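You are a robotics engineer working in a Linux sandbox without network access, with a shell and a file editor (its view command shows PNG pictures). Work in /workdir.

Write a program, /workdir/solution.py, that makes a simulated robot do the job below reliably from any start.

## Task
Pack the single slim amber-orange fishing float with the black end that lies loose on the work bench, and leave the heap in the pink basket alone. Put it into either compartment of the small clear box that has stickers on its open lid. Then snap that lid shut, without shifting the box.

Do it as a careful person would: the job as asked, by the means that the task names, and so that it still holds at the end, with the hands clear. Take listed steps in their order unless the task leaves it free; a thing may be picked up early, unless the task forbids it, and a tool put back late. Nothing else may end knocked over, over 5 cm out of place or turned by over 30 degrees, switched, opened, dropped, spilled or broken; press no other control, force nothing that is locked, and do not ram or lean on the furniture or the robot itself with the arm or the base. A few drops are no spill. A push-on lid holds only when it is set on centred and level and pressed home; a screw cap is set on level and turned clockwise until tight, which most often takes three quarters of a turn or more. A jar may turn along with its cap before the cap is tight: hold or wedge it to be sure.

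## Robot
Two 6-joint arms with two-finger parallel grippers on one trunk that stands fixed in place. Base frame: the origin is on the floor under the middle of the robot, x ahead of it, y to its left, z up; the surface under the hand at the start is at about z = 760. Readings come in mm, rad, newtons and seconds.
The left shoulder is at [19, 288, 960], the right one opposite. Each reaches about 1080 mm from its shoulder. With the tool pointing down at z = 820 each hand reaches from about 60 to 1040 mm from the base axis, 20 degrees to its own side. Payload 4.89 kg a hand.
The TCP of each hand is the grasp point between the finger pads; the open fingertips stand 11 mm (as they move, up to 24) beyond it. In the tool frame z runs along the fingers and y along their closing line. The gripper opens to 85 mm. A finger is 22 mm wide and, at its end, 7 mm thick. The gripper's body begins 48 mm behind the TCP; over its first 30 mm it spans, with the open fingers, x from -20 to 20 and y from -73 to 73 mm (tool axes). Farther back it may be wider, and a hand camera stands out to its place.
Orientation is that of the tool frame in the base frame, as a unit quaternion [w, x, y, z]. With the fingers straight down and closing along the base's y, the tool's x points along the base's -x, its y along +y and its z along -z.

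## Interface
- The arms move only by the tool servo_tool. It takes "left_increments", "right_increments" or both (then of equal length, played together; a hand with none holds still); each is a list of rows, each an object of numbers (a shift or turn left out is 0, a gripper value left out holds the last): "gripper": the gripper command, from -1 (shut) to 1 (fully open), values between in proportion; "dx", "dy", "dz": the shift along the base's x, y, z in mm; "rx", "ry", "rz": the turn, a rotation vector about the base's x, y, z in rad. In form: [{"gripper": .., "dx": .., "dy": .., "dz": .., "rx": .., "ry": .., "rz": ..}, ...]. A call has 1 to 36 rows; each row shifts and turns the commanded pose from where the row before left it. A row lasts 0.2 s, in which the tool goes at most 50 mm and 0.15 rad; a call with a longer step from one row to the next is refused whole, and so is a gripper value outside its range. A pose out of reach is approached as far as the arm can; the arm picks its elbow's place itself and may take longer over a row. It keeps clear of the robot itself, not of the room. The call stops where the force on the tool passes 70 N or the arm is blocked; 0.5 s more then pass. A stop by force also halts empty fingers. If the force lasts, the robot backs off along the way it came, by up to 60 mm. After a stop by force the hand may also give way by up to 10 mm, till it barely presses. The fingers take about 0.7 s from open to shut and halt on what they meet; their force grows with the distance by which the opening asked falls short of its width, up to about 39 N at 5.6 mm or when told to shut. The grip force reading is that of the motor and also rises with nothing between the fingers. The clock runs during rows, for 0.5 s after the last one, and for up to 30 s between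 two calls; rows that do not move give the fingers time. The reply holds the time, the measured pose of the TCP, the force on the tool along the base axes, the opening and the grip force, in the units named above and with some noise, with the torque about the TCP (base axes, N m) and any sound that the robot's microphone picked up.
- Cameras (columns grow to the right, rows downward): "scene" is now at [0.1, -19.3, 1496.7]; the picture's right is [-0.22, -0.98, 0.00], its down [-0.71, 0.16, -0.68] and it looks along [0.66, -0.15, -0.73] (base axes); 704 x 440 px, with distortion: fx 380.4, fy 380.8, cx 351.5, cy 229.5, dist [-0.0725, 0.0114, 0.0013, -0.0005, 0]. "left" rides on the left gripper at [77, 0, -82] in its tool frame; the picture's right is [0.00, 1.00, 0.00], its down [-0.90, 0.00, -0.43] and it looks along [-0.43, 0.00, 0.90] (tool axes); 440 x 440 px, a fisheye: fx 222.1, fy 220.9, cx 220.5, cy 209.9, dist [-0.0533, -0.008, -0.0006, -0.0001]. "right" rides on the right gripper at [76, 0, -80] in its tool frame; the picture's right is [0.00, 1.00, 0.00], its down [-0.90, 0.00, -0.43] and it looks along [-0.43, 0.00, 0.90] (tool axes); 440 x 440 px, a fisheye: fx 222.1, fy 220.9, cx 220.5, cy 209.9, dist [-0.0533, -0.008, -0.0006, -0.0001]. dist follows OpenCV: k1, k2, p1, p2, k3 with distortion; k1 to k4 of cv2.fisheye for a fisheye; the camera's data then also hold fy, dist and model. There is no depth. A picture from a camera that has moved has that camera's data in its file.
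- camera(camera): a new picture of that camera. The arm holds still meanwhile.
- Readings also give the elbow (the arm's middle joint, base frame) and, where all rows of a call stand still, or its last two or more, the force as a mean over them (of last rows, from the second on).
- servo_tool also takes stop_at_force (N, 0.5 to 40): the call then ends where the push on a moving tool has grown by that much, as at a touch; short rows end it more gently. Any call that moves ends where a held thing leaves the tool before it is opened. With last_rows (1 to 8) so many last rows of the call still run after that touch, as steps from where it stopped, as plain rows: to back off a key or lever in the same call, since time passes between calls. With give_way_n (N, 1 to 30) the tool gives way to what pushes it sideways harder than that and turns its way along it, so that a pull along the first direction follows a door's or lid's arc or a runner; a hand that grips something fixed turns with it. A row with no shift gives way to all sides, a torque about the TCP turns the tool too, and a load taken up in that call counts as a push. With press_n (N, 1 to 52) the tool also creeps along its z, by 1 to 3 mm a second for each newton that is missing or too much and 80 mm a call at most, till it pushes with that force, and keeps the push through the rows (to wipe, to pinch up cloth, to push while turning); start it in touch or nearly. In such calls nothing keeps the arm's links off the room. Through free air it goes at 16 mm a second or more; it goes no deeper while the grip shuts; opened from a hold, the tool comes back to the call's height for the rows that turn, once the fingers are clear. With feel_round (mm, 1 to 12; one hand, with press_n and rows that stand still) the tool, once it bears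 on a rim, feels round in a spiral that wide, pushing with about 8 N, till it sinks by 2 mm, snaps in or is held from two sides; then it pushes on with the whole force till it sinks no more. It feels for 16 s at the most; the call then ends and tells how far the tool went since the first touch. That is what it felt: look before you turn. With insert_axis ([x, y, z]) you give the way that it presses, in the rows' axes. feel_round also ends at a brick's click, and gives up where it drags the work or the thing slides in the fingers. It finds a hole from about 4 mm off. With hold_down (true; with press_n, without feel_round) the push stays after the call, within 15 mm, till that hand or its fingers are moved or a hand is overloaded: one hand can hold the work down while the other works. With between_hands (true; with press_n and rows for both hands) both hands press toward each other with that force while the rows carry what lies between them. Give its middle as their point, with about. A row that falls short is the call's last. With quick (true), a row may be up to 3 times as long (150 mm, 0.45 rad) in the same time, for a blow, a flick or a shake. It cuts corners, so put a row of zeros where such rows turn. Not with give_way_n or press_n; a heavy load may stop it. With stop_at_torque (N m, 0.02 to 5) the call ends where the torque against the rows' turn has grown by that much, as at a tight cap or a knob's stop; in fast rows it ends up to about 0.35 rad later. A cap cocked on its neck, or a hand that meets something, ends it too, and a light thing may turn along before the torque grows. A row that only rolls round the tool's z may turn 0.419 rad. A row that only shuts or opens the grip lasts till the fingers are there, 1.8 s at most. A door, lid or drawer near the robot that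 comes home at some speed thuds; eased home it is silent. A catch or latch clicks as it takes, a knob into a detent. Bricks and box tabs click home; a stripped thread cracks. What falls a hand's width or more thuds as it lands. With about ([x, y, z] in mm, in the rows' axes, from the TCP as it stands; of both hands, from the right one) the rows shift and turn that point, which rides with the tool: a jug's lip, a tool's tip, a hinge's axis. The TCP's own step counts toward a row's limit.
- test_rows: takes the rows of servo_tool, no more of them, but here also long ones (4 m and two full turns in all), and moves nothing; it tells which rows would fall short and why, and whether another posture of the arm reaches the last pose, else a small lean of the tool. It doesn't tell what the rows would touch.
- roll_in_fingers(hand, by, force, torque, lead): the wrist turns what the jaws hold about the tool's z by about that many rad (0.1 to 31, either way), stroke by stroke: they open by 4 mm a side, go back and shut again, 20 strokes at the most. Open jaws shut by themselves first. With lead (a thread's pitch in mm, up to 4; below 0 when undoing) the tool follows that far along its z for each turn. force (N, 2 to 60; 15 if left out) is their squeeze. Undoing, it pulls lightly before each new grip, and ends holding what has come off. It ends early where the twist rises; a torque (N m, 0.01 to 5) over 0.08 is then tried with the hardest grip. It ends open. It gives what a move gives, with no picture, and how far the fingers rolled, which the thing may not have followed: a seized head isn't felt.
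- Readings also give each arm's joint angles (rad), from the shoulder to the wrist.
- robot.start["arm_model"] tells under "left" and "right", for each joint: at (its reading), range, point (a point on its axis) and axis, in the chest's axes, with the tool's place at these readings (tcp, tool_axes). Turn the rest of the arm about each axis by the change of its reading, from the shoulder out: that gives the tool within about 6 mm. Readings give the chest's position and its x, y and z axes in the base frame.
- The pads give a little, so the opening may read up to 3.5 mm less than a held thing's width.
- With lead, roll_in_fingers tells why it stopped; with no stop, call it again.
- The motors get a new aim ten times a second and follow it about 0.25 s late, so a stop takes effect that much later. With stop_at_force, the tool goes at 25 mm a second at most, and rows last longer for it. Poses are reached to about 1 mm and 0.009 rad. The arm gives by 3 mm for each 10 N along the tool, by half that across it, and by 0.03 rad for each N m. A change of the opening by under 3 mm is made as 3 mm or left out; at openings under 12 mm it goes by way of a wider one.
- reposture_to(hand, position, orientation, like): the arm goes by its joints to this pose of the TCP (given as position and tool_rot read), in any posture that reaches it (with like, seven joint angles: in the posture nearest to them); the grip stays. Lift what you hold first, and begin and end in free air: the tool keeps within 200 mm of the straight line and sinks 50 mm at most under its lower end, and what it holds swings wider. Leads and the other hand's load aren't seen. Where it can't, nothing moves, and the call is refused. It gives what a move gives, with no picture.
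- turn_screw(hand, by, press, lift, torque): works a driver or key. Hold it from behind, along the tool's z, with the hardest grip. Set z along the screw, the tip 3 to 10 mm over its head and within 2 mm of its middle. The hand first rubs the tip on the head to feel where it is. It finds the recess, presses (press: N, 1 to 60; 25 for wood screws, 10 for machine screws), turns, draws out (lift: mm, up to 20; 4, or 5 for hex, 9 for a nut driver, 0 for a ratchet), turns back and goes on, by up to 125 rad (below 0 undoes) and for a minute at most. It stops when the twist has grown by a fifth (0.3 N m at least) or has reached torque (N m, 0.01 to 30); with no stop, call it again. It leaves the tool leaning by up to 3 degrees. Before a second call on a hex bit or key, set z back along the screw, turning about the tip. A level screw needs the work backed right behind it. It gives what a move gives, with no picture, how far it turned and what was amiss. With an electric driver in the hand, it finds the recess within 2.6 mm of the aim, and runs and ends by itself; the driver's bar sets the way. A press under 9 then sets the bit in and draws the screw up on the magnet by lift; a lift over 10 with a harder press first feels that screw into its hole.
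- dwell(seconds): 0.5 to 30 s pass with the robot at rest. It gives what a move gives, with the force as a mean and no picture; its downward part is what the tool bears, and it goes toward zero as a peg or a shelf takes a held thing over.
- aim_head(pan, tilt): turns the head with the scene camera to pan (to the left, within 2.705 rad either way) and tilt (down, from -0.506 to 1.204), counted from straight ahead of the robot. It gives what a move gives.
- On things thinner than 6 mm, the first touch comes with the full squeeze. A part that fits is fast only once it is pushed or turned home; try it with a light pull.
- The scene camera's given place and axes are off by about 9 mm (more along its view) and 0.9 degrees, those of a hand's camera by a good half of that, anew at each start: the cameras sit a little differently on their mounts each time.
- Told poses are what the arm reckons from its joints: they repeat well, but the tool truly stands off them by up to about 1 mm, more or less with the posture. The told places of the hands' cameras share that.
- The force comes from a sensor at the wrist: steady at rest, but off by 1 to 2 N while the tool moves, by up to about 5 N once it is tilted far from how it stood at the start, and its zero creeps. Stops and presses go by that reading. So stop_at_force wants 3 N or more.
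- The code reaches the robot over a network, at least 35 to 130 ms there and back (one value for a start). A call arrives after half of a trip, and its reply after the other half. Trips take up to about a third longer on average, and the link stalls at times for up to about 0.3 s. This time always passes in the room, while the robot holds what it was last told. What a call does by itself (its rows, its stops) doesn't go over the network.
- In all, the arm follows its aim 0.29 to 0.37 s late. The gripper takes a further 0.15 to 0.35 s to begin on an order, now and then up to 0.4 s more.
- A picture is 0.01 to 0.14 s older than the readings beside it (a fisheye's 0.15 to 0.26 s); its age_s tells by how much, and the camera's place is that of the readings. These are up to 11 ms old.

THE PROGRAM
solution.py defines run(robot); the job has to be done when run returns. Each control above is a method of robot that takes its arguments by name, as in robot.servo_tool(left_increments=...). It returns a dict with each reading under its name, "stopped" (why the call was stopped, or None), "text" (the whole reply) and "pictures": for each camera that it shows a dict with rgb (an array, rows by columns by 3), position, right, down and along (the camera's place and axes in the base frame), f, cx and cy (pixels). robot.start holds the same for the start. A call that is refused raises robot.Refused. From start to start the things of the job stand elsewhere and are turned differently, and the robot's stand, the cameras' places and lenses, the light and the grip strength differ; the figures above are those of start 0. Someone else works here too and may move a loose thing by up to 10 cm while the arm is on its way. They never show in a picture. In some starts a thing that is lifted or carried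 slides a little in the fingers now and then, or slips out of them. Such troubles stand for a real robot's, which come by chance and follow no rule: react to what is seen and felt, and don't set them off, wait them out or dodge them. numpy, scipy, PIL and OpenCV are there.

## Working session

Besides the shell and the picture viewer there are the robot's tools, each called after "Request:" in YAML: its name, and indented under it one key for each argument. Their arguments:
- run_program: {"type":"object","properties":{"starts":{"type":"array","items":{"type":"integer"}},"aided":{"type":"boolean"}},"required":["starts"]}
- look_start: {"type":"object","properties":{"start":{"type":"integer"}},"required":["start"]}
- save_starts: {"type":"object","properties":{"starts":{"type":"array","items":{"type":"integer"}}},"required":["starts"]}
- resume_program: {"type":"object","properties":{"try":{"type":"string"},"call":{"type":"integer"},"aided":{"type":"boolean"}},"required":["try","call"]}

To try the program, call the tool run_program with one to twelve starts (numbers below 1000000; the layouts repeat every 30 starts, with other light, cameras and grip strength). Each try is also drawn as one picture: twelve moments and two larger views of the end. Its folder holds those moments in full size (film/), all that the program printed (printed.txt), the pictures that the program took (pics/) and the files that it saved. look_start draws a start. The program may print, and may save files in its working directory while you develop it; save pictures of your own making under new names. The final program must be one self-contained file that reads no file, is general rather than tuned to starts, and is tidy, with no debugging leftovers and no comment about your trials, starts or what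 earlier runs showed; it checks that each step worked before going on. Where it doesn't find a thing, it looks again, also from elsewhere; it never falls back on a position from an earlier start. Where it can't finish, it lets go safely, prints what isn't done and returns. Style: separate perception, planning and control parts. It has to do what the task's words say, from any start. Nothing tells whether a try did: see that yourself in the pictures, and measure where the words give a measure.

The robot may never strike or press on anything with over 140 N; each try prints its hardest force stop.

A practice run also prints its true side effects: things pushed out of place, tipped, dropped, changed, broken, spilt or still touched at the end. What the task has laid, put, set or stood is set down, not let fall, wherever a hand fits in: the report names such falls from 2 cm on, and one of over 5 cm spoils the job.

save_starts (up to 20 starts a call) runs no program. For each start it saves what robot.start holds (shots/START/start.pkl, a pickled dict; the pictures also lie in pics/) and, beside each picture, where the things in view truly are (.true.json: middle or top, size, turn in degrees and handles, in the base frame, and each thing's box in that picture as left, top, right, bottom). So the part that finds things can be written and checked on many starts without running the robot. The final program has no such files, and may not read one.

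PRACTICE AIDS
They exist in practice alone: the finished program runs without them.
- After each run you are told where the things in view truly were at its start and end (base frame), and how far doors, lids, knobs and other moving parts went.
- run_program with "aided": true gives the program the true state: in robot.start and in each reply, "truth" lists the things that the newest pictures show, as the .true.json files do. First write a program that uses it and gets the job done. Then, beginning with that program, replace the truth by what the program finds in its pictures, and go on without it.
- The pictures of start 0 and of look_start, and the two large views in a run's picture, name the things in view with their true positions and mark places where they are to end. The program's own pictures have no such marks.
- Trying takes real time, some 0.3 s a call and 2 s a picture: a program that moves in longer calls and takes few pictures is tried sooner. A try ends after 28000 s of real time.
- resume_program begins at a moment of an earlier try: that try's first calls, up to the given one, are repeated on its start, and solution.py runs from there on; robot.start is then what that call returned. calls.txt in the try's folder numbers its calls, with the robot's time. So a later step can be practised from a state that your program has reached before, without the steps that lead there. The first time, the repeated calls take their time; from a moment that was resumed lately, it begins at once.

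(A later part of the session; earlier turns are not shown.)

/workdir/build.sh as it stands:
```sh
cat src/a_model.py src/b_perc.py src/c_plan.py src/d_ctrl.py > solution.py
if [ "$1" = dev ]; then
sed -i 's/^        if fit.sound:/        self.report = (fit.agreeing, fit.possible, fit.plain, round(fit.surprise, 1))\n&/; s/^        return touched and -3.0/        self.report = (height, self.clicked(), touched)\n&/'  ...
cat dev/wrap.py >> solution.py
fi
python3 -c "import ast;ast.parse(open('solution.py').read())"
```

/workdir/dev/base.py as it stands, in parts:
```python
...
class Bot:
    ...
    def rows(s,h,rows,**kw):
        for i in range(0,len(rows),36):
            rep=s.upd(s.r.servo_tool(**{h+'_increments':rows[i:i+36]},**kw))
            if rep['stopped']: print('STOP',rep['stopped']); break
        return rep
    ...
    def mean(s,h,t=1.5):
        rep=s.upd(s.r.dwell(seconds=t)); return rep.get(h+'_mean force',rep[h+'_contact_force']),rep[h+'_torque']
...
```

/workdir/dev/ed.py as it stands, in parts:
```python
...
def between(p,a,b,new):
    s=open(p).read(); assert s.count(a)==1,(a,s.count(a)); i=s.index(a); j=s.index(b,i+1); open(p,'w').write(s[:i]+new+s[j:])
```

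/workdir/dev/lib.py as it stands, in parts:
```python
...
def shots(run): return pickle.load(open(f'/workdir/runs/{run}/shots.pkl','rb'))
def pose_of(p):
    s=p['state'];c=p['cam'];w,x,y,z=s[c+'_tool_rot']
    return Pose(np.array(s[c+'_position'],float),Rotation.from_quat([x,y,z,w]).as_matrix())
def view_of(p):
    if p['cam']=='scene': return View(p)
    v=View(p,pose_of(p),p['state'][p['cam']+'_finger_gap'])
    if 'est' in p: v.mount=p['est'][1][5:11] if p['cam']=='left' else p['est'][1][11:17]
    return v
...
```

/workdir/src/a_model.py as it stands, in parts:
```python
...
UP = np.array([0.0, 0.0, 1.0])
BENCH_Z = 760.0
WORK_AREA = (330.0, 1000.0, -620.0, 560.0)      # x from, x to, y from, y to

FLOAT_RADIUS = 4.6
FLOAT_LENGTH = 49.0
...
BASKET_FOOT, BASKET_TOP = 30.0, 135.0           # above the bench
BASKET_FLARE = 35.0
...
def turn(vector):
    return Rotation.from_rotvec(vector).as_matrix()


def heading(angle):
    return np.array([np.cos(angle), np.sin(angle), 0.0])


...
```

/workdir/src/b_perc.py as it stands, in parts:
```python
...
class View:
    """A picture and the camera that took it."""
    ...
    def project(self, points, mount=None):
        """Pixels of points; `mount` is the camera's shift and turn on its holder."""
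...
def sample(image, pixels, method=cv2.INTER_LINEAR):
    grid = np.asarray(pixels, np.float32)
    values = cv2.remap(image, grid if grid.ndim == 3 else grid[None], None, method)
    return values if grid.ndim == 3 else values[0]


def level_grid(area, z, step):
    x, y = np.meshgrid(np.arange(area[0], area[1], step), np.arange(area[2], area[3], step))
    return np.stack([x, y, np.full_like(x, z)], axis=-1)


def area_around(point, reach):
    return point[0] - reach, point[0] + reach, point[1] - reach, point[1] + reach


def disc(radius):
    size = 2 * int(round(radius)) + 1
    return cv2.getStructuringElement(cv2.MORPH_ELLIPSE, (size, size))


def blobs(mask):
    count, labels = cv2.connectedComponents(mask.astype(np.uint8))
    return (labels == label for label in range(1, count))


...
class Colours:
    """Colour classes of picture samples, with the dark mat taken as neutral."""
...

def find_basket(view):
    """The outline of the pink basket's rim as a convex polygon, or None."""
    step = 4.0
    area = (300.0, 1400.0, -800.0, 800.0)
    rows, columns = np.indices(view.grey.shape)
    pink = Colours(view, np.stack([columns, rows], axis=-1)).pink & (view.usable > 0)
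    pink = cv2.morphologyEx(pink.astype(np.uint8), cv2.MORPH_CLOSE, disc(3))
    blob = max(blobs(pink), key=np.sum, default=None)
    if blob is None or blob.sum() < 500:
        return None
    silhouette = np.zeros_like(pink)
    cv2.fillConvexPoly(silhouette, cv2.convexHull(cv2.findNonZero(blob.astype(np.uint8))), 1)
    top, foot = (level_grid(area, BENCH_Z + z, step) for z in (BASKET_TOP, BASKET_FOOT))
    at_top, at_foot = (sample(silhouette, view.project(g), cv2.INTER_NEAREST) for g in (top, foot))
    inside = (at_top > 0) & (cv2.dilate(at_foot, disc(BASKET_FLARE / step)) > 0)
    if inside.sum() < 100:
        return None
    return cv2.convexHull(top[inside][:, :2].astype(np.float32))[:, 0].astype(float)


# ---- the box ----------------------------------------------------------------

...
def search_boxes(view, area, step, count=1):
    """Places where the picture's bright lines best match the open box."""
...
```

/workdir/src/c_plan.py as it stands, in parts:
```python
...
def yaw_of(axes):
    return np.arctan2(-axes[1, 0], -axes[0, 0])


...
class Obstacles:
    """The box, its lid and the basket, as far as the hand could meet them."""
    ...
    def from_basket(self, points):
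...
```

```bash
cd /workdir && cat dev/lib.py | head -40; cat mt.py; python3 - <<'E'
import json,glob
for f in sorted(glob.glob('shots/*/pics/*scene.true.json'))[:3]+glob.glob('shots/*/*scene.true.json')[:3]:
    t=json.load(open(f)); t=t if isinstance(t,list) else t.get('things',t)
    print(f,[x for x in t if 'basket' in x['name'] and 'pink' in x['name']])
E
ls shots | head -40; ls shots/3 shots/3/* | head -20
```

```text
from scipy.optimize import least_squares
import pickle,glob,numpy as np,os
src=''.join(open(f'/workdir/src/{n}.py').read() for n in('a_model','b_perc','c_plan','d_ctrl'))
exec(compile(src,'sol','exec'),globals())
def shots(run): return pickle.load(open(f'/workdir/runs/{run}/shots.pkl','rb'))
def pose_of(p):
    s=p['state'];c=p['cam'];w,x,y,z=s[c+'_tool_rot']
    return Pose(np.array(s[c+'_position'],float),Rotation.from_quat([x,y,z,w]).as_matrix())
def view_of(p):
    if p['cam']=='scene': return View(p)
    v=View(p,pose_of(p),p['state'][p['cam']+'_finger_gap'])
    if 'est' in p: v.mount=p['est'][1][5:11] if p['cam']=='left' else p['est'][1][11:17]
    return v
def tru(p,name):
    return next((t for t in p['truth'] if t['name']==name),None)
import sys,pickle,numpy as np,cv2
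# usage: mt.py run:idx run:idx ... [scale]
ims=[]
for a in sys.argv[1:]:
    r,i=a.split(':')
    import glob
    d=glob.glob(f'runs/{r}')[0]
    S=pickle.load(open(d+'/shots.pkl','rb'))
    im=np.asarray(S[int(i)]['rgb']).copy()
    if im.shape[1]!=440: im=cv2.resize(im,(704,440))[:, 132:572].copy()
    cv2.putText(im,a[-14:],(5,15),0,0.5,(255,255,0),1)
    ims.append(im)
while len(ims)%3: ims.append(np.zeros_like(ims[0]))
out=np.vstack([np.hstack(ims[i:i+3]) for i in range(0,len(ims),3)])
cv2.imwrite('pics/v.png',out[...,::-1])
shots/0/pics/000_scene.true.json [{'name': 'pink basket', 'centre': [939.0, -61.0, 842.0], 'size': [281.0, 273.0, 105.0], 'yaw': -86.0, 'tilt': 0, 'foot_top_z': [790.0, 895.0], 'box': [239, 113, 349, 195]}]
shots/1/pics/000_scene.true.json []
shots/10/pics/000_scene.true.json []
0
1
10
11
12
13
14
15
16
17
18
19
2
3
4
5
6
7
8
9
shots/3/basket.pkl
shots/3/start.pkl

shots/3:
basket.pkl
pics
start.pkl

shots/3/pics:
000_left.json
000_left.png
000_left.true.json
000_right.json
000_right.png
000_right.true.json
000_scene.json
000_scene.png
000_scene.true.json
```

```bash
cd /workdir && cat > t18.py <<'E'
exec(open('dev/lib.py').read())
import cv2,sys
S=shots('022_start23')
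v=view_of(S[0]); b=find_basket(v)
print(b.round().tolist())
b0=search_boxes(v,WORK_AREA,2.5,count=2)[0]; print(b0, S[3]['est'][1][:5])
# plan views from hand pictures at rim height
ims=[]
for i in (0,1,3,4,5,6,8):
    v=view_of(S[i]); g=level_grid((650,1150,-250,250),895,1.0)
    im=sample(v.rgb,v.project(g)).astype(np.uint8).copy()
    cv2.polylines(im,[(b-(650,-250)).astype(np.int32)],True,(0,255,0),1)
    cv2.circle(im,(733-650,68+250),3,(255,255,0),-1)
    cv2.putText(im,str(i),(5,15),0,0.5,(255,255,0),1)
    ims.append(im)
cv2.imwrite('pics/v2.png',np.vstack([np.hstack(ims[:3]),np.hstack(ims[3:6])])[...,::-1])
E
python3 t18.py; python3 mt.py 022_start23:3 022_start23:4 022_start23:5 022_start23:6 022_start23:7 022_start23:8
```

```text
[[1128.0, 4.0], [1120.0, 72.0], [1112.0, 108.0], [1108.0, 120.0], [1100.0, 132.0], [1080.0, 144.0], [1072.0, 148.0], [988.0, 148.0], [944.0, 144.0], [912.0, 140.0], [884.0, 124.0], [856.0, 104.0], [852.0, 100.0], [840.0, 76.0], [840.0, 0.0], [848.0, -60.0], [852.0, -88.0], [856.0, -100.0], [864.0, -116.0], [868.0, -120.0], [884.0, -132.0], [896.0, -140.0], [912.0, -148.0], [936.0, -148.0], [1072.0, -136.0], [1108.0, -124.0], [1116.0, -120.0], [1128.0, -100.0]]
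Box(x=np.float64(555.0), y=np.float64(102.5), z=760.0, yaw=2.6179938316345215, lid=np.float64(2.0943951023931953)) [525.13325579  95.61869047 760.22827491   2.61979512   2.08851178]
```

View /workdir/pics/v2.png

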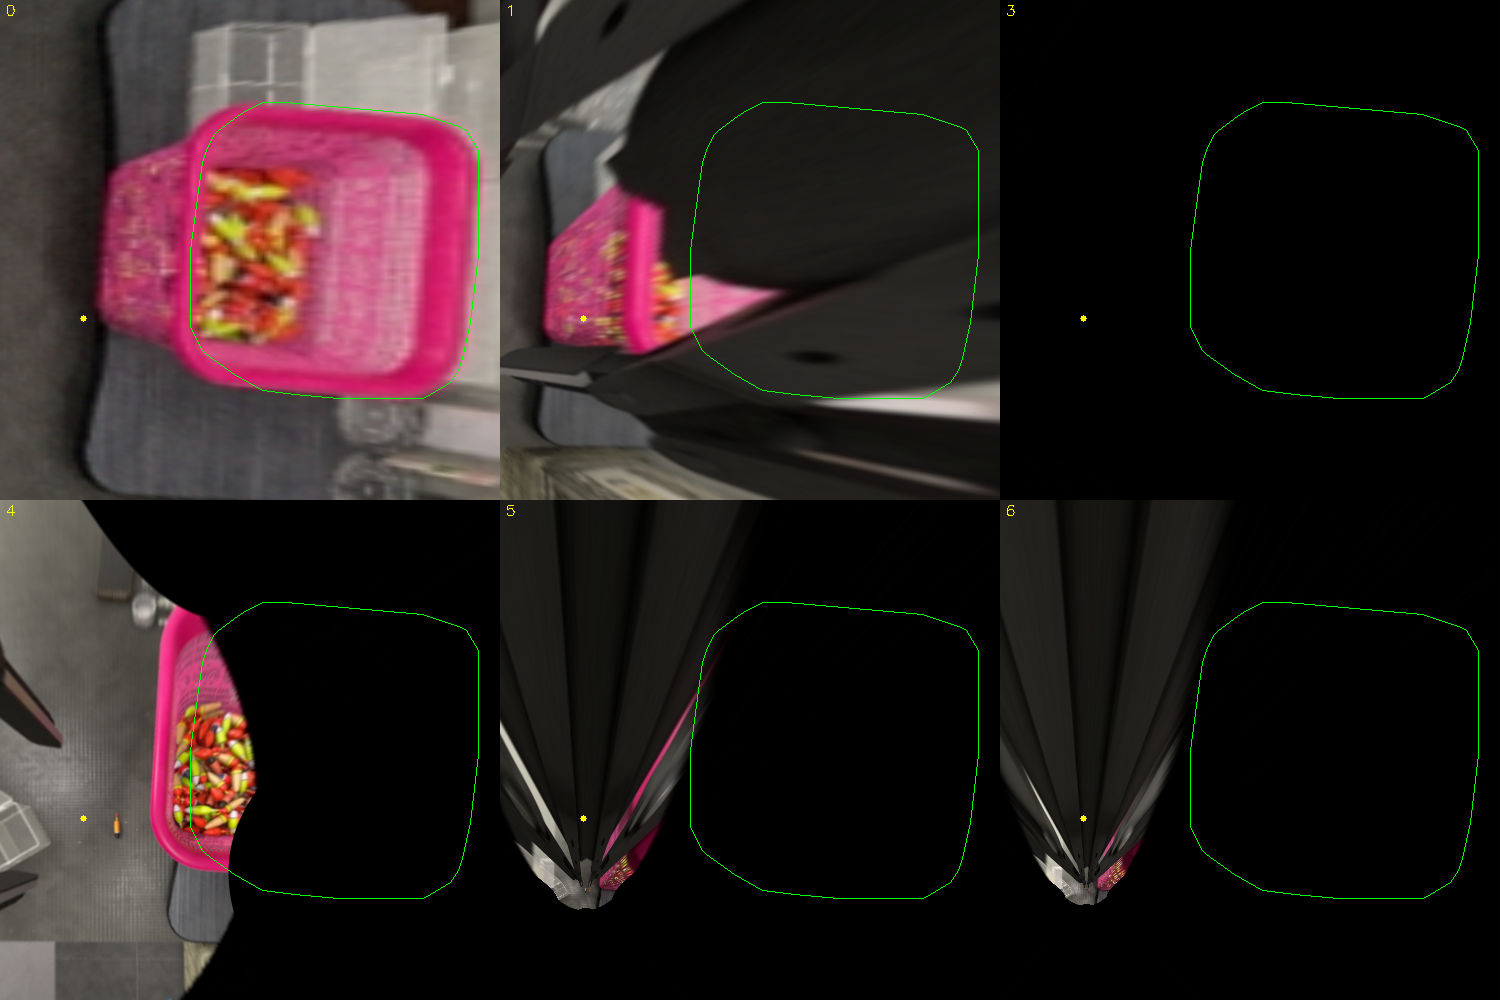

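View /workdir/pics/v.png

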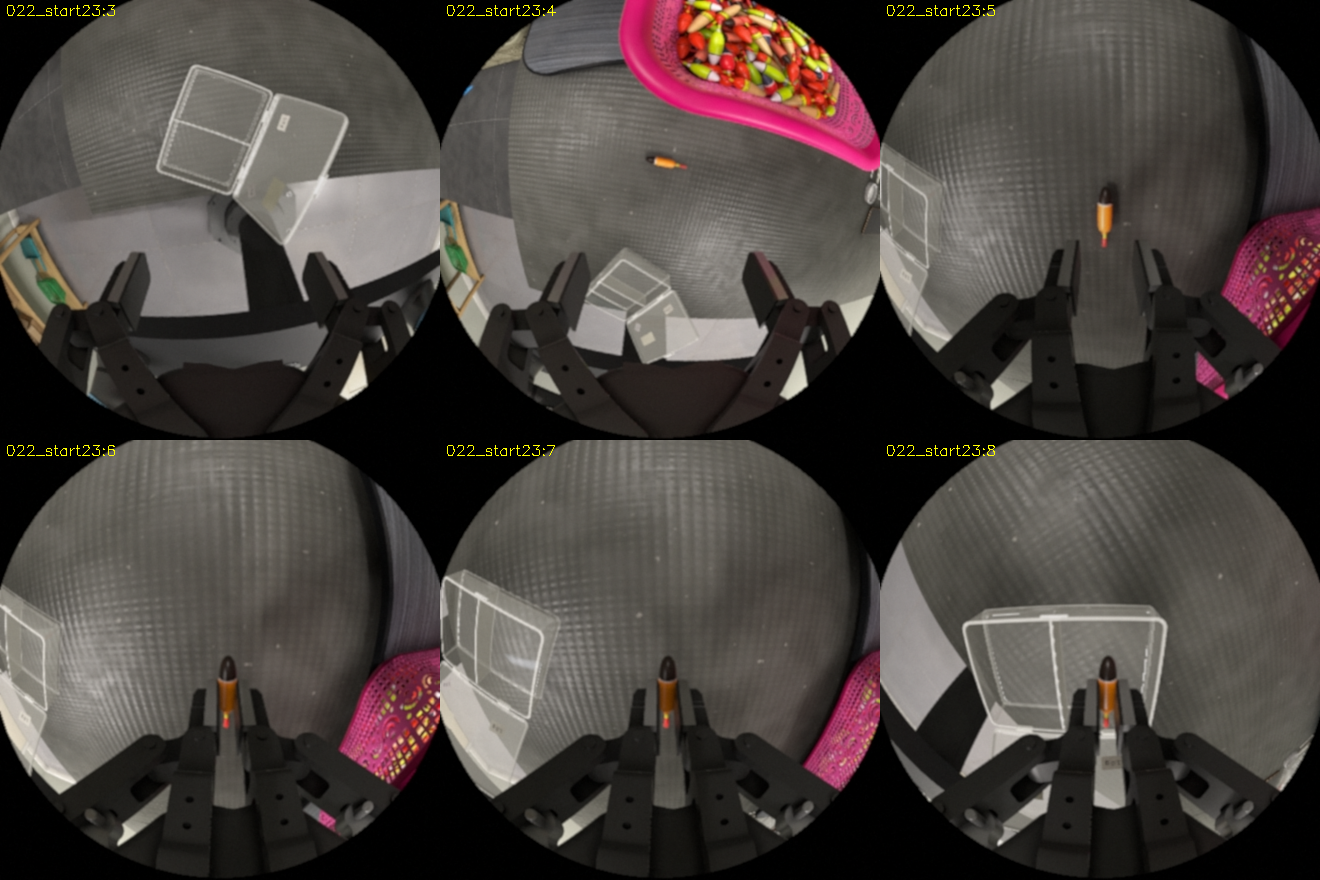

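```bash
cd /workdir && cat > t19.py <<'E'
exec(open('dev/lib.py').read())
import sys
seen=set();rows=[]
for d in sorted(glob.glob('runs/*/shots.pkl'),reverse=True):
    n=int(d.split('start')[1].split('/')[0])
    if n in seen: continue
    S=pickle.load(open(d,'rb'))
    if not S or S[0]['cam']!='scene': continue
    est=[p['est'][1] for p in S[:5] if 'est' in p and p['est'][0]]
    if len(est)<3 or len(est[2])!=17: continue
    seen.add(n)
    v=View(S[0]);b=find_basket(v)
    r=min(search_boxes(v,WORK_AREA,2.5,count=2),key=lambda r:np.hypot(r.x-est[2][0],r.y-est[2][1]))
    e=est[2][:2]-(r.x,r.y)
    c=(b.min(0)+b.max(0))/2+e
    tc=np.array([min((889,939,989),key=lambda x:abs(x-c[0])),min((-11,-61,-111),key=lambda y:abs(y-c[1]))],float)
    A=turn(UP*np.radians(4))[:2,:2]
    loc=(b+e-tc)@A
    o=Obstacles(None,b+e)
    # true rim: rounded rectangle 273 x 281, corner radius 55
    pts=[(-136.5,y) for y in(-85,0,85)]+[(-81.5-55*.707,s*(85.5+55*.707)) for s in(-1,1)]+[(-60,s*140.5) for s in(-1,1)]
    P=np.array([[*(tc+A@np.array(p)),895.] for p in pts])
    P[:,2]=880
    rows.append(o.from_basket(P))
    print(n,tc,e.round(),loc.min(0).round(),loc.max(0).round(),rows[-1].round())
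R=np.array(rows);print(R.mean(0).round(1),R.std(0).round(1),R.max(0).round(1))
E
python3 t19.py
```

```text
25 [939. -61.] [  0. -10.] [-128. -143.] [161. 153.] [13.  9. 15. 18. 16. -0. -3.]
23 [939. -11.] [-30.  -7.] [-128. -141.] [159. 150.] [16.  9. 13. 20. 17.  0. -1.]
22 [939. -11.] [-20. -12.] [-132. -142.] [155. 153.] [ 8.  5. 11. 19. 14. -1. -6.]
21 [989. -61.] [ -1. -16.] [-132. -142.] [134. 138.] [ 7.  6. 12. 12. 18. -2.  6.]
20 [989. -61.] [11. -8.] [-146. -139.] [108. 133.] [ -8. -10.   1.   3.  14.   1.   8.]
8 [889. -11.] [-5. -2.] [-132. -140.] [149. 152.] [ 9.  4.  9. 18. 13.  1. -7.]
7 [989. -61.] [-0. -5.] [-140. -139.] [129. 142.] [ 4. -3.  3. 13. 14.  2.  0.]
49 [889. -61.] [-4. -7.] [-137. -144.] [139. 141.] [ 3.  3.  9. 10. 15. -2.  1.]
3 [ 989. -111.] [-19.  12.] [-122. -155.] [182. 148.] [ 20.  16.  22.  19.  27. -10.  10.]
60 [939. -61.] [ 5. 19.] [-130. -141.] [137. 144.] [11.  6.  8. 13. 16.  0.  0.]
41 [989. -11.] [-11. -15.] [-125. -144.] [162. 147.] [15. 13. 19. 17. 22. -4.  1.]
64 [989. -61.] [-9. -8.] [-137. -146.] [140. 139.] [ 0.  2.  8.  8. 18. -5.  6.]
48 [ 939. -111.] [13. -3.] [-137. -140.] [133. 146.] [ 4. -0.  5. 11. 14.  0. -2.]
46 [889. -61.] [11.  1.] [-136. -148.] [142. 139.] [ 8.  1.  8.  9. 20. -5.  3.]
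45 [939. -61.] [-29. -17.] [-132. -144.] [158. 147.] [12.  8. 14. 18. 17. -3.  1.]
44 [939. -61.] [-13.  -6.] [-128. -145.] [163. 149.] [15.  8. 14. 19. 21. -5.  0.]
43 [939. -61.] [-1. -5.] [-132. -145.] [138. 142.] [ 6.  4. 10. 11. 20. -4.  3.]
42 [939. -61.] [-16.   4.] [-138. -142.] [141. 145.] [ 5. -2.  3. 12. 12. -2. -1.]
107 [939. -61.] [14.  8.] [-132. -138.] [139. 148.] [10.  5.  9. 17. 16.  3. -2.]
100 [989. -11.] [-12.  -0.] [-130. -148.] [159. 144.] [13.  7. 13. 15. 20. -5.  1.]
9 [989. -11.] [ 0. -5.] [-145. -138.] [120. 142.] [-4. -9. -2.  6.  7.  3. -1.]
4 [989. -61.] [ -4. -13.] [-136. -138.] [146. 149.] [10.  1.  5. 17. 12.  4. -5.]
12 [939. -61.] [ 3. -2.] [-136. -143.] [143. 146.] [ 6.  0.  6. 13. 12. -0. -1.]
0 [939. -61.] [15.  0.] [-134. -137.] [134. 146.] [13.  5.  6. 15. 11.  5. -4.]
14 [939. -61.] [12.  2.] [-142. -141.] [130. 143.] [-1. -2.  4.  8. 11. -0. -1.]
6 [939. -61.] [ 29. -11.] [-148. -140.] [113. 135.] [ -4. -10.  -1.   4.  14.   1.   5.]
5 [989. -61.] [  7. -10.] [-142. -141.] [128. 142.] [ 3. -2.  4.  9. 13. -0.  0.]
2 [939. -11.] [-19.  16.] [-134. -143.] [142. 145.] [ 6.  2.  8. 13. 13. -1. -3.]
13 [939. -61.] [-22.  13.] [-129. -144.] [156. 148.] [15.  7. 13. 18. 16. -2.  2.]
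11 [989. -11.] [ 8. -0.] [-140. -137.] [133. 145.] [ 7. -4.  1. 14. 12.  3. -3.]
1 [889. -11.] [-4.  7.] [-134. -144.] [144. 143.] [ 6.  3.  9. 12. 15. -2. -1.]
77 [939. -61.] [ 4. -0.] [-142. -138.] [127. 144.] [-1. -3.  3. 10.  9.  5. -2.]
70 [989. -11.] [ 6. 10.] [-135. -138.] [138. 145.] [ 6.  2.  7. 15. 11.  2. -3.]
39 [989. -11.] [ 5. 12.] [-146. -142.] [121. 140.] [-4. -8. -2.  4.  9. -1.  1.]
38 [889. -11.] [-26.   8.] [-130. -139.] [167. 157.] [ 16.   8.  11.  23.  15.   3. -10.]
37 [989. -61.] [14.  4.] [-138. -142.] [128. 138.] [ 3.  1.  7. 11. 17. -1.  4.]
36 [939. -61.] [-8.  4.] [-137. -142.] [138. 143.] [ 3. -1.  4. 11. 15. -2.  0.]
35 [989. -61.] [-9.  1.] [-132. -142.] [153. 152.] [13.  6. 12. 17. 14. -1. -3.]
33 [ 989. -111.] [ 4. 10.] [-139. -142.] [135. 144.] [ 4. -0.  5.  9. 13. -1.  2.]
32 [939. -11.] [ -2. -24.] [-132. -146.] [145. 144.] [ 7.  7. 13. 13. 18. -5.  1.]
31 [889. -11.] [  5. -14.] [-139. -139.] [139. 147.] [ 6. -2.  4. 13. 11.  2. -5.]
47 [939. -61.] [-13. -13.] [-135. -148.] [149. 140.] [ 4.  5. 11.  9. 17. -7.  3.]
40 [989. -11.] [-6. -0.] [-136. -147.] [149. 143.] [ 6.  1.  8. 13. 19. -5.  2.]
34 [989. -61.] [ 5. 10.] [-133. -144.] [145. 145.] [10.  4. 10. 13. 18. -1.  3.]
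19 [889. -61.] [-1. -6.] [-141. -136.] [125. 144.] [ 3. -4.  3. 13. 11.  5. -0.]
18 [ 939. -111.] [ 2. 14.] [-134. -144.] [141. 144.] [ 6.  3.  9. 11. 16. -2.  4.]
16 [889. -61.] [7. 8.] [-140. -135.] [122. 146.] [ 4. -2.  1. 11. 10.  6. -3.]
15 [939. -61.] [-17. -21.] [-127. -143.] [162. 149.] [12. 10. 14. 17. 19.  0. -1.]
10 [989. -11.] [-6. 12.] [-138. -147.] [143. 142.] [ 2.  1.  7.  9. 18. -4.  2.]
17 [939. -61.] [  6. -20.] [-134. -142.] [143. 148.] [11.  3.  6. 15. 13. -1. -2.]
[ 6.7  2.3  7.8 12.9 15.1 -0.7  0. ] [5.8 5.5 5.1 4.3 3.7 3.3 3.7] [20.2 16.5 22.4 22.7 26.7  5.7  9.7]
```

```bash
cd /workdir && grep -l "STOP" runs/*/log.txt | while read f; do echo == $f; grep -B4 -A4 "STOP" $f | grep -v " move " | cut -c1-260 | head -14; done 2>/dev/null | head -90; for s in 21 22; do echo; paste <(tail -16 runs/020_start$s/calls.txt) <(tail -16 runs/022_start$s/calls.txt); done
```

```text
== runs/008_start17/log.txt
 123.5 #18 turn_lid 
 129.1 #19 box True [65.0, 102.0, 0.6] [521.7, 86.4, 759.2, -14.0, 50.1] st 0.31 true ([523.0, 86.0, 775.0], -14.0, 0, 49.8)
 140.9 #19 press (array([514.9,  55.4, 799.7]), [-1.6, 1.3, 12.3])
 140.9 #19 heard click
 140.9 #19 STOP stopped in row 7 (left hand): the force on the tool passed its limit at 70 N (the readings are from after the stop); the commanded pose is now the measured one
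 142.7 #19 press (array([515. ,  55.2, 797. ]), [-0.5, 0.5, 4.0])
 153.8 #20 lid_is_shut (np.True_, (np.float64(1.6643954172359372), True, True))
== runs/013_start9/log.txt
 174.9 #18 press_harder (800.1, 11.4)
 176.6 #18 press_harder (799.8, 13.8)
 178.2 #18 press_harder (799.5, 16.0)
 178.2 #18 heard click
 178.2 #18 STOP stopped in row 4 (left hand): the force on the tool passed its limit at 70 N (the readings are from after the stop); the commanded pose is now the measured one
 179.7 #18 press_harder (797.4, 1.3)
 187.3 #18 lid_is_shut (np.True_, (np.float64(0.6616398284198794), True, True))

58 113.9 s servo_tool	57 106.7 s servo_tool
59 115.5 s servo_tool	58 114.6 s servo_tool
60 117.0 s servo_tool	59 116.1 s servo_tool
61 118.5 s servo_tool	60 117.6 s servo_tool
62 120.0 s servo_tool	61 119.1 s servo_tool
63 121.5 s servo_tool	62 120.6 s servo_tool
64 123.0 s servo_tool	63 122.2 s servo_tool
65 124.6 s servo_tool	64 123.7 s servo_tool
66 126.1 s servo_tool	65 125.2 s servo_tool
67 127.6 s servo_tool	66 126.7 s servo_tool
68 129.1 s servo_tool	67 128.2 s servo_tool
69 130.1 s servo_tool	68 129.8 s servo_tool
70 131.4 s servo_tool	69 131.1 s servo_tool
71 136.4 s servo_tool	70 135.1 s servo_tool
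72 137.6 s servo_tool	71 136.2 s servo_tool
73 140.3 s servo_tool	72 138.9 s servo_tool

59 113.5 s servo_tool	58 117.2 s servo_tool
60 115.4 s servo_tool	59 118.7 s servo_tool
61 123.3 s servo_tool	60 120.6 s servo_tool
62 124.8 s servo_tool	61 128.5 s servo_tool
63 126.3 s servo_tool	62 130.0 s servo_tool
64 127.9 s servo_tool	63 131.6 s servo_tool
65 129.4 s servo_tool	64 133.1 s servo_tool
66 130.9 s servo_tool	65 134.7 s servo_tool
67 132.5 s servo_tool	66 136.3 s servo_tool
68 134.0 s servo_tool	67 137.8 s servo_tool
69 135.5 s servo_tool	68 139.3 s servo_tool
70 136.8 s servo_tool	69 140.9 s servo_tool
71 138.2 s servo_tool	70 142.2 s servo_tool
72 142.8 s servo_tool	71 146.3 s servo_tool
73 144.0 s servo_tool	72 147.4 s servo_tool
74 146.7 s servo_tool	73 150.1 s servo_tool
```

```bash
cd /workdir && grep -h SHORT runs/022_*/log.txt | cut -c1-300 | head -3; cat t14.py; cat dev/fault.py | head -80; cat mkfault.py; grep -h touch_down runs/022_*/log.txt
```

```text
from dev.lib import *
import sys,time
from multiprocessing import Pool
d=pickle.load(open('shots/3/start.pkl','rb'))
box=Box(648,-189,760,np.radians(32),LID_OPEN);O=Obstacles(box,None);R=Reach(d,'right')
def f(a):
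    wall,along,dist,ang=a
    if wall=='side': p=[RIM_X+1+dist,along];yaw=np.pi/2+ang
    else: p=[along,-RIM_Y-1-dist];yaw=ang
    if dist<max(4.6,24.5*abs(np.sin(ang))+1): return ' '
    th=Float(box.on_body([*p,FLOAT_RADIUS]),box.yaw+yaw)
    if plan_grasp(R,O,th): return 'g'
    return 'd' if plan_drag(R,O,th) else 'X'
D=[5,8,11,14,17,20,23,26,29,32,35]
with Pool(os.cpu_count()) as P:
  for wall,al in(('side',(-40,-20,-5,10,25,40)),('front',(0,50))):
    for along in al:
        print(wall,along,*['|'+''.join(P.map(f,[(wall,along,x,ang) for x in D]))+'|' for ang in(0,0.3,-0.3,0.6,-0.6,1.0,-1.0,1.57)])
# ---- fault injection (dev only) ----
_F={}
_mv=Hand.move
def _m(self,poses,step=46.0):
    j=_F.get('job');k=_F.get('kind')
    if k and k[0]=='slip' and j.held is not None and len(poses)>4:
        b=j.box
        d=[np.max(abs(b.to_body(p.tips)[:2])-(RIM_X,RIM_Y)) for p in poses]
        i=next((i for i,x in enumerate(d) if x<k[1]),None)
        if i is not None:
            _F['kind']=None
            a,c=poses[max(i-1,0)],poses[i];t=np.clip((d[i-1]-k[1])/(d[i-1]-d[i]+1e-9),0,1) if i else 1
            _mv(self,poses[:i]+[Pose(a.position+t*(c.position-a.position),c.axes)],step);self.grip(22.);self.grip(0.);_p('INJECT slip')
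            raise Retry('injected')
    return _mv(self,poses,step)
Hand.move=_m
_pick=Job.pick
def _pk2(self,thing):
    k=_F.get('kind')
    if k and k[0]=='float':
        _F['kind']=None;thing=Float(thing.middle+np.array([k[1],k[2],0.]),thing.yaw+0.7);self.float_guess=thing.middle;_p('INJECT float')
    if k and k[0]=='box':
        _F['kind']=None;self.tracker.mean[:2]+=k[1:3];self.tracker.mean[3]+=k[3];_p('INJECT box')
    return _pick(self,thing)
Job.pick=_pk2
_ps=plan_spot
def plan_spot(reach,*a):
    k=_F.get('kind')
    if k and k[0]=='relay' and reach.base[1]*k[1]>0: return None
    return _ps(reach,*a)
_pg=plan_grasp
def plan_grasp(reach,o,thing):
    k=_F.get('kind')
    if k and k[0]=='relay' and reach.base[1]*k[1]<0 and thing.middle[1]*k[1]>k[2]: return None
    return _pg(reach,o,thing)
_cl=Job.close_lid
def _cl2(self):
    k=_F.get('kind')
    if k and k[0]=='lidbox':
        _F['kind']=None;self.tracker.mean[:2]+=k[1:3];self.tracker.mean[3]+=k[3];_p('INJECT lidbox')
    return _cl(self)
Job.close_lid=_cl2
_jr=Job.run
def _jr2(self):
    _F['job']=self;p=np.array(self.link.robot.start['left_position'])
    _F['kind']=min(FAULTS,key=lambda f:np.linalg.norm(p-f[0]))[1]
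    return _jr(self)
Job.run=_jr2
_sd=Job.set_down
def _sd2(self,pose):
    k=_F.get('kind')
    if k and k[0]=='drop':
        _F['kind']=None;h=self.hand;b=self.box
        x=k[1]*np.sign(b.to_body(h.pose.tips)[0])
        p=Pose.at_tips(b.on_body([x,k[2],33.]),turn(UP*k[3])@h.pose.axes)
        h.move([p.shifted(8*UP),p],step=15.);h.grip(20.);h.grip(0.);_p('INJECT drop')
        raise Retry('injected')
    return _sd(self,pose)
Job.set_down=_sd2
import pickle,sys,os
F=eval(sys.argv[1])
os.system('sh build.sh dev')
T=[(list(pickle.load(open(f'shots/{s}/start.pkl','rb'))['left_position']),k) for s,k in F.items()]
open('solution.py','a').write(f'\nFAULTS={T!r}\n'+open('dev/fault.py').read())
  47.1 #5 touch_down [746.7 206.7 762.3]
  66.6 #8 touch_down [ 577.9 -231.2  767. ]
  39.4 #5 touch_down [780.5  54.2 760.9]
  58.8 #8 touch_down [ 722.2 -161.8  764.3]
  49.8 #6 touch_down [558.8 -11.6 760.9]
  68.1 #9 touch_down [ 622.3 -240.3  765.3]
  38.1 #5 touch_down [733.2  67.8 760.6]
  54.5 #8 touch_down [553.3  84.1 764.3]
  55.7 #5 touch_down [613.1 181.  760.6]
  77.5 #8 touch_down [ 607.2 -246.9  764.3]
```

```bash
cd /workdir && python3 - <<'E'
from dev.ed import *
between(B,'def find_basket(view):','# ---- the box ---','''def outline(points):
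    return cv2.convexHull(np.asarray(points, np.float32))[:, 0].astype(float)


def find_basket(view, area):
    """A convex outline round what a picture shows of the pink basket's rim, or None."""
    step = 4.0
    rows, columns = np.indices(view.grey.shape)
    pink = Colours(view, np.stack([columns, rows], axis=-1)).pink & (view.usable > 0)
    pink = cv2.morphologyEx(pink.astype(np.uint8), cv2.MORPH_CLOSE, disc(3))
    blob = max(blobs(pink), key=np.sum, default=None)
    if blob is None or blob.sum() < 500:
        return None

    def silhouette(grid, margin):
        covered = sample(blob.astype(np.uint8), view.project(grid), cv2.INTER_NEAREST)
        if covered.any():
            cv2.fillConvexPoly(covered, cv2.convexHull(cv2.findNonZero(covered)), 1)
        return cv2.dilate(covered, disc(margin / step)) > 0

    top, foot = (level_grid(area, BENCH_Z + z, step) for z in (BASKET_TOP, BASKET_FOOT))
    inside = silhouette(top, step) & silhouette(foot, BASKET_FLARE + step)
    return outline(top[inside][:, :2]) if inside.sum() >= 100 else None


''')
sub(A,"WORK_AREA = (330.0, 1000.0, -620.0, 560.0)      # x from, x to, y from, y to\n","WORK_AREA = (330.0, 1000.0, -620.0, 560.0)      # x from, x to, y from, y to\nBENCH_AREA = (300.0, 1400.0, -800.0, 800.0)\n")
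E
cat > t20.py <<'E'
exec(open('dev/lib.py').read())
A_=turn(UP*np.radians(4))[:2,:2]
def sd(P,tc,r=48):
    q=abs((P-tc)@A_)-(136.5-r,140.5-r)
    return np.linalg.norm(np.maximum(q,0),axis=1)+np.minimum(q.max(1),0)-r
g=level_grid((-150,150,-150,150),0,2.0)[...,:2].reshape(-1,2)
seen=set();out=[];und=[]
for d in sorted(glob.glob('runs/*/shots.pkl'),reverse=True):
    n=int(d.split('start')[1].split('/')[0])
    if n in seen: continue
    S=pickle.load(open(d,'rb'))
    if not S or S[0]['cam']!='scene': continue
    est=[p['est'][1] for p in S[:5] if 'est' in p and p['est'][0]]
    if len(est)<3 or len(est[2])!=17: continue
    seen.add(n)
    v=View(S[0]);b=find_basket(v,BENCH_AREA)
    r=min(search_boxes(v,WORK_AREA,2.5,count=2),key=lambda r:np.hypot(r.x-est[2][0],r.y-est[2][1]))
    b=b+est[2][:2]-(r.x,r.y)
    c=(b.min(0)+b.max(0))/2
    tc=np.array([min((889,939,989),key=lambda x:abs(x-c[0])),min((-11,-61,-111),key=lambda y:abs(y-c[1]))],float)
    P=g+tc;P=P[abs(sd(P,tc))<1]
    for i,p in enumerate(S):
        if p['cam']=='scene' or 'est' in p: continue
        po=pose_of(p)
        if po.position[2]<930: continue
        v=view_of(p);v.mount=est[2][5:11] if p['cam']=='left' else est[2][11:17]
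        h=find_basket(v,area_around(v.position,200))
        m=b if h is None else outline(np.vstack([b,h]))
        tgt=(po.position-50*heading(yaw_of(po.axes)))[:2]
        near=P[np.linalg.norm(P-tgt,axis=1)<120]
        f=lambda poly:Obstacles(None,poly).from_basket(np.c_[near,np.full(len(near),880.)]).max().round() if len(near) else None
        if h is not None or len(near):
            print(n,i,'dist',sd(tgt[None],tc).round(),'sticks out',None if h is None else sd(h,tc).max().round(),'missing before/after',f(b),f(m))
E
python3 t20.py
```

```text
25 10 dist [132.] sticks out 3.0 missing before/after None None
23 4 dist [27.] sticks out 8.0 missing before/after 18.0 3.0
21 4 dist [65.] sticks out 8.0 missing before/after 19.0 2.0
21 9 dist [137.] sticks out 2.0 missing before/after None None
21 10 dist [90.] sticks out 7.0 missing before/after 11.0 11.0
8 4 dist [98.] sticks out 4.0 missing before/after 14.0 14.0
7 9 dist [132.] sticks out 5.0 missing before/after None None
7 10 dist [35.] sticks out 8.0 missing before/after 12.0 6.0
49 9 dist [102.] sticks out 4.0 missing before/after 3.0 2.0
3 4 dist [92.] sticks out 10.0 missing before/after 28.0 21.0
3 10 dist [137.] sticks out 2.0 missing before/after None None
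60 9 dist [100.] sticks out 3.0 missing before/after 5.0 4.0
48 4 dist [85.] sticks out -4.0 missing before/after 15.0 15.0
46 4 dist [152.] sticks out 4.0 missing before/after None None
45 9 dist [105.] sticks out 2.0 missing before/after 17.0 6.0
100 4 dist [75.] sticks out -5.0 missing before/after 21.0 17.0
9 4 dist [34.] sticks out 7.0 missing before/after 7.0 4.0
4 22 dist [128.] sticks out 3.0 missing before/after None None
4 25 dist [151.] sticks out 3.0 missing before/after None None
0 10 dist [75.] sticks out 3.0 missing before/after 12.0 10.0
0 14 dist [100.] sticks out 3.0 missing before/after 3.0 2.0
6 12 dist [81.] sticks out 6.0 missing before/after 4.0 2.0
70 4 dist [76.] sticks out -0.0 missing before/after 13.0 13.0
39 4 dist [39.] sticks out 8.0 missing before/after 4.0 1.0
38 4 dist [87.] sticks out 5.0 missing before/after 14.0 10.0
37 8 dist [131.] sticks out 3.0 missing before/after None None
37 9 dist [34.] sticks out 7.0 missing before/after 16.0 6.0
36 9 dist [82.] sticks out 6.0 missing before/after 11.0 6.0
33 4 dist [117.] sticks out 5.0 missing before/after 14.0 14.0
33 9 dist [139.] sticks out 5.0 missing before/after None None
40 4 dist [76.] sticks out -2.0 missing before/after 20.0 15.0
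19 8 dist [100.] sticks out 3.0 missing before/after -5.0 -5.0
19 15 dist [130.] sticks out 4.0 missing before/after None None
18 4 dist [60.] sticks out 2.0 missing before/after 17.0 14.0
16 4 dist [149.] sticks out 2.0 missing before/after None None
15 8 dist [105.] sticks out None missing before/after 20.0 20.0
10 4 dist [64.] sticks out -2.0 missing before/after 19.0 15.0
```

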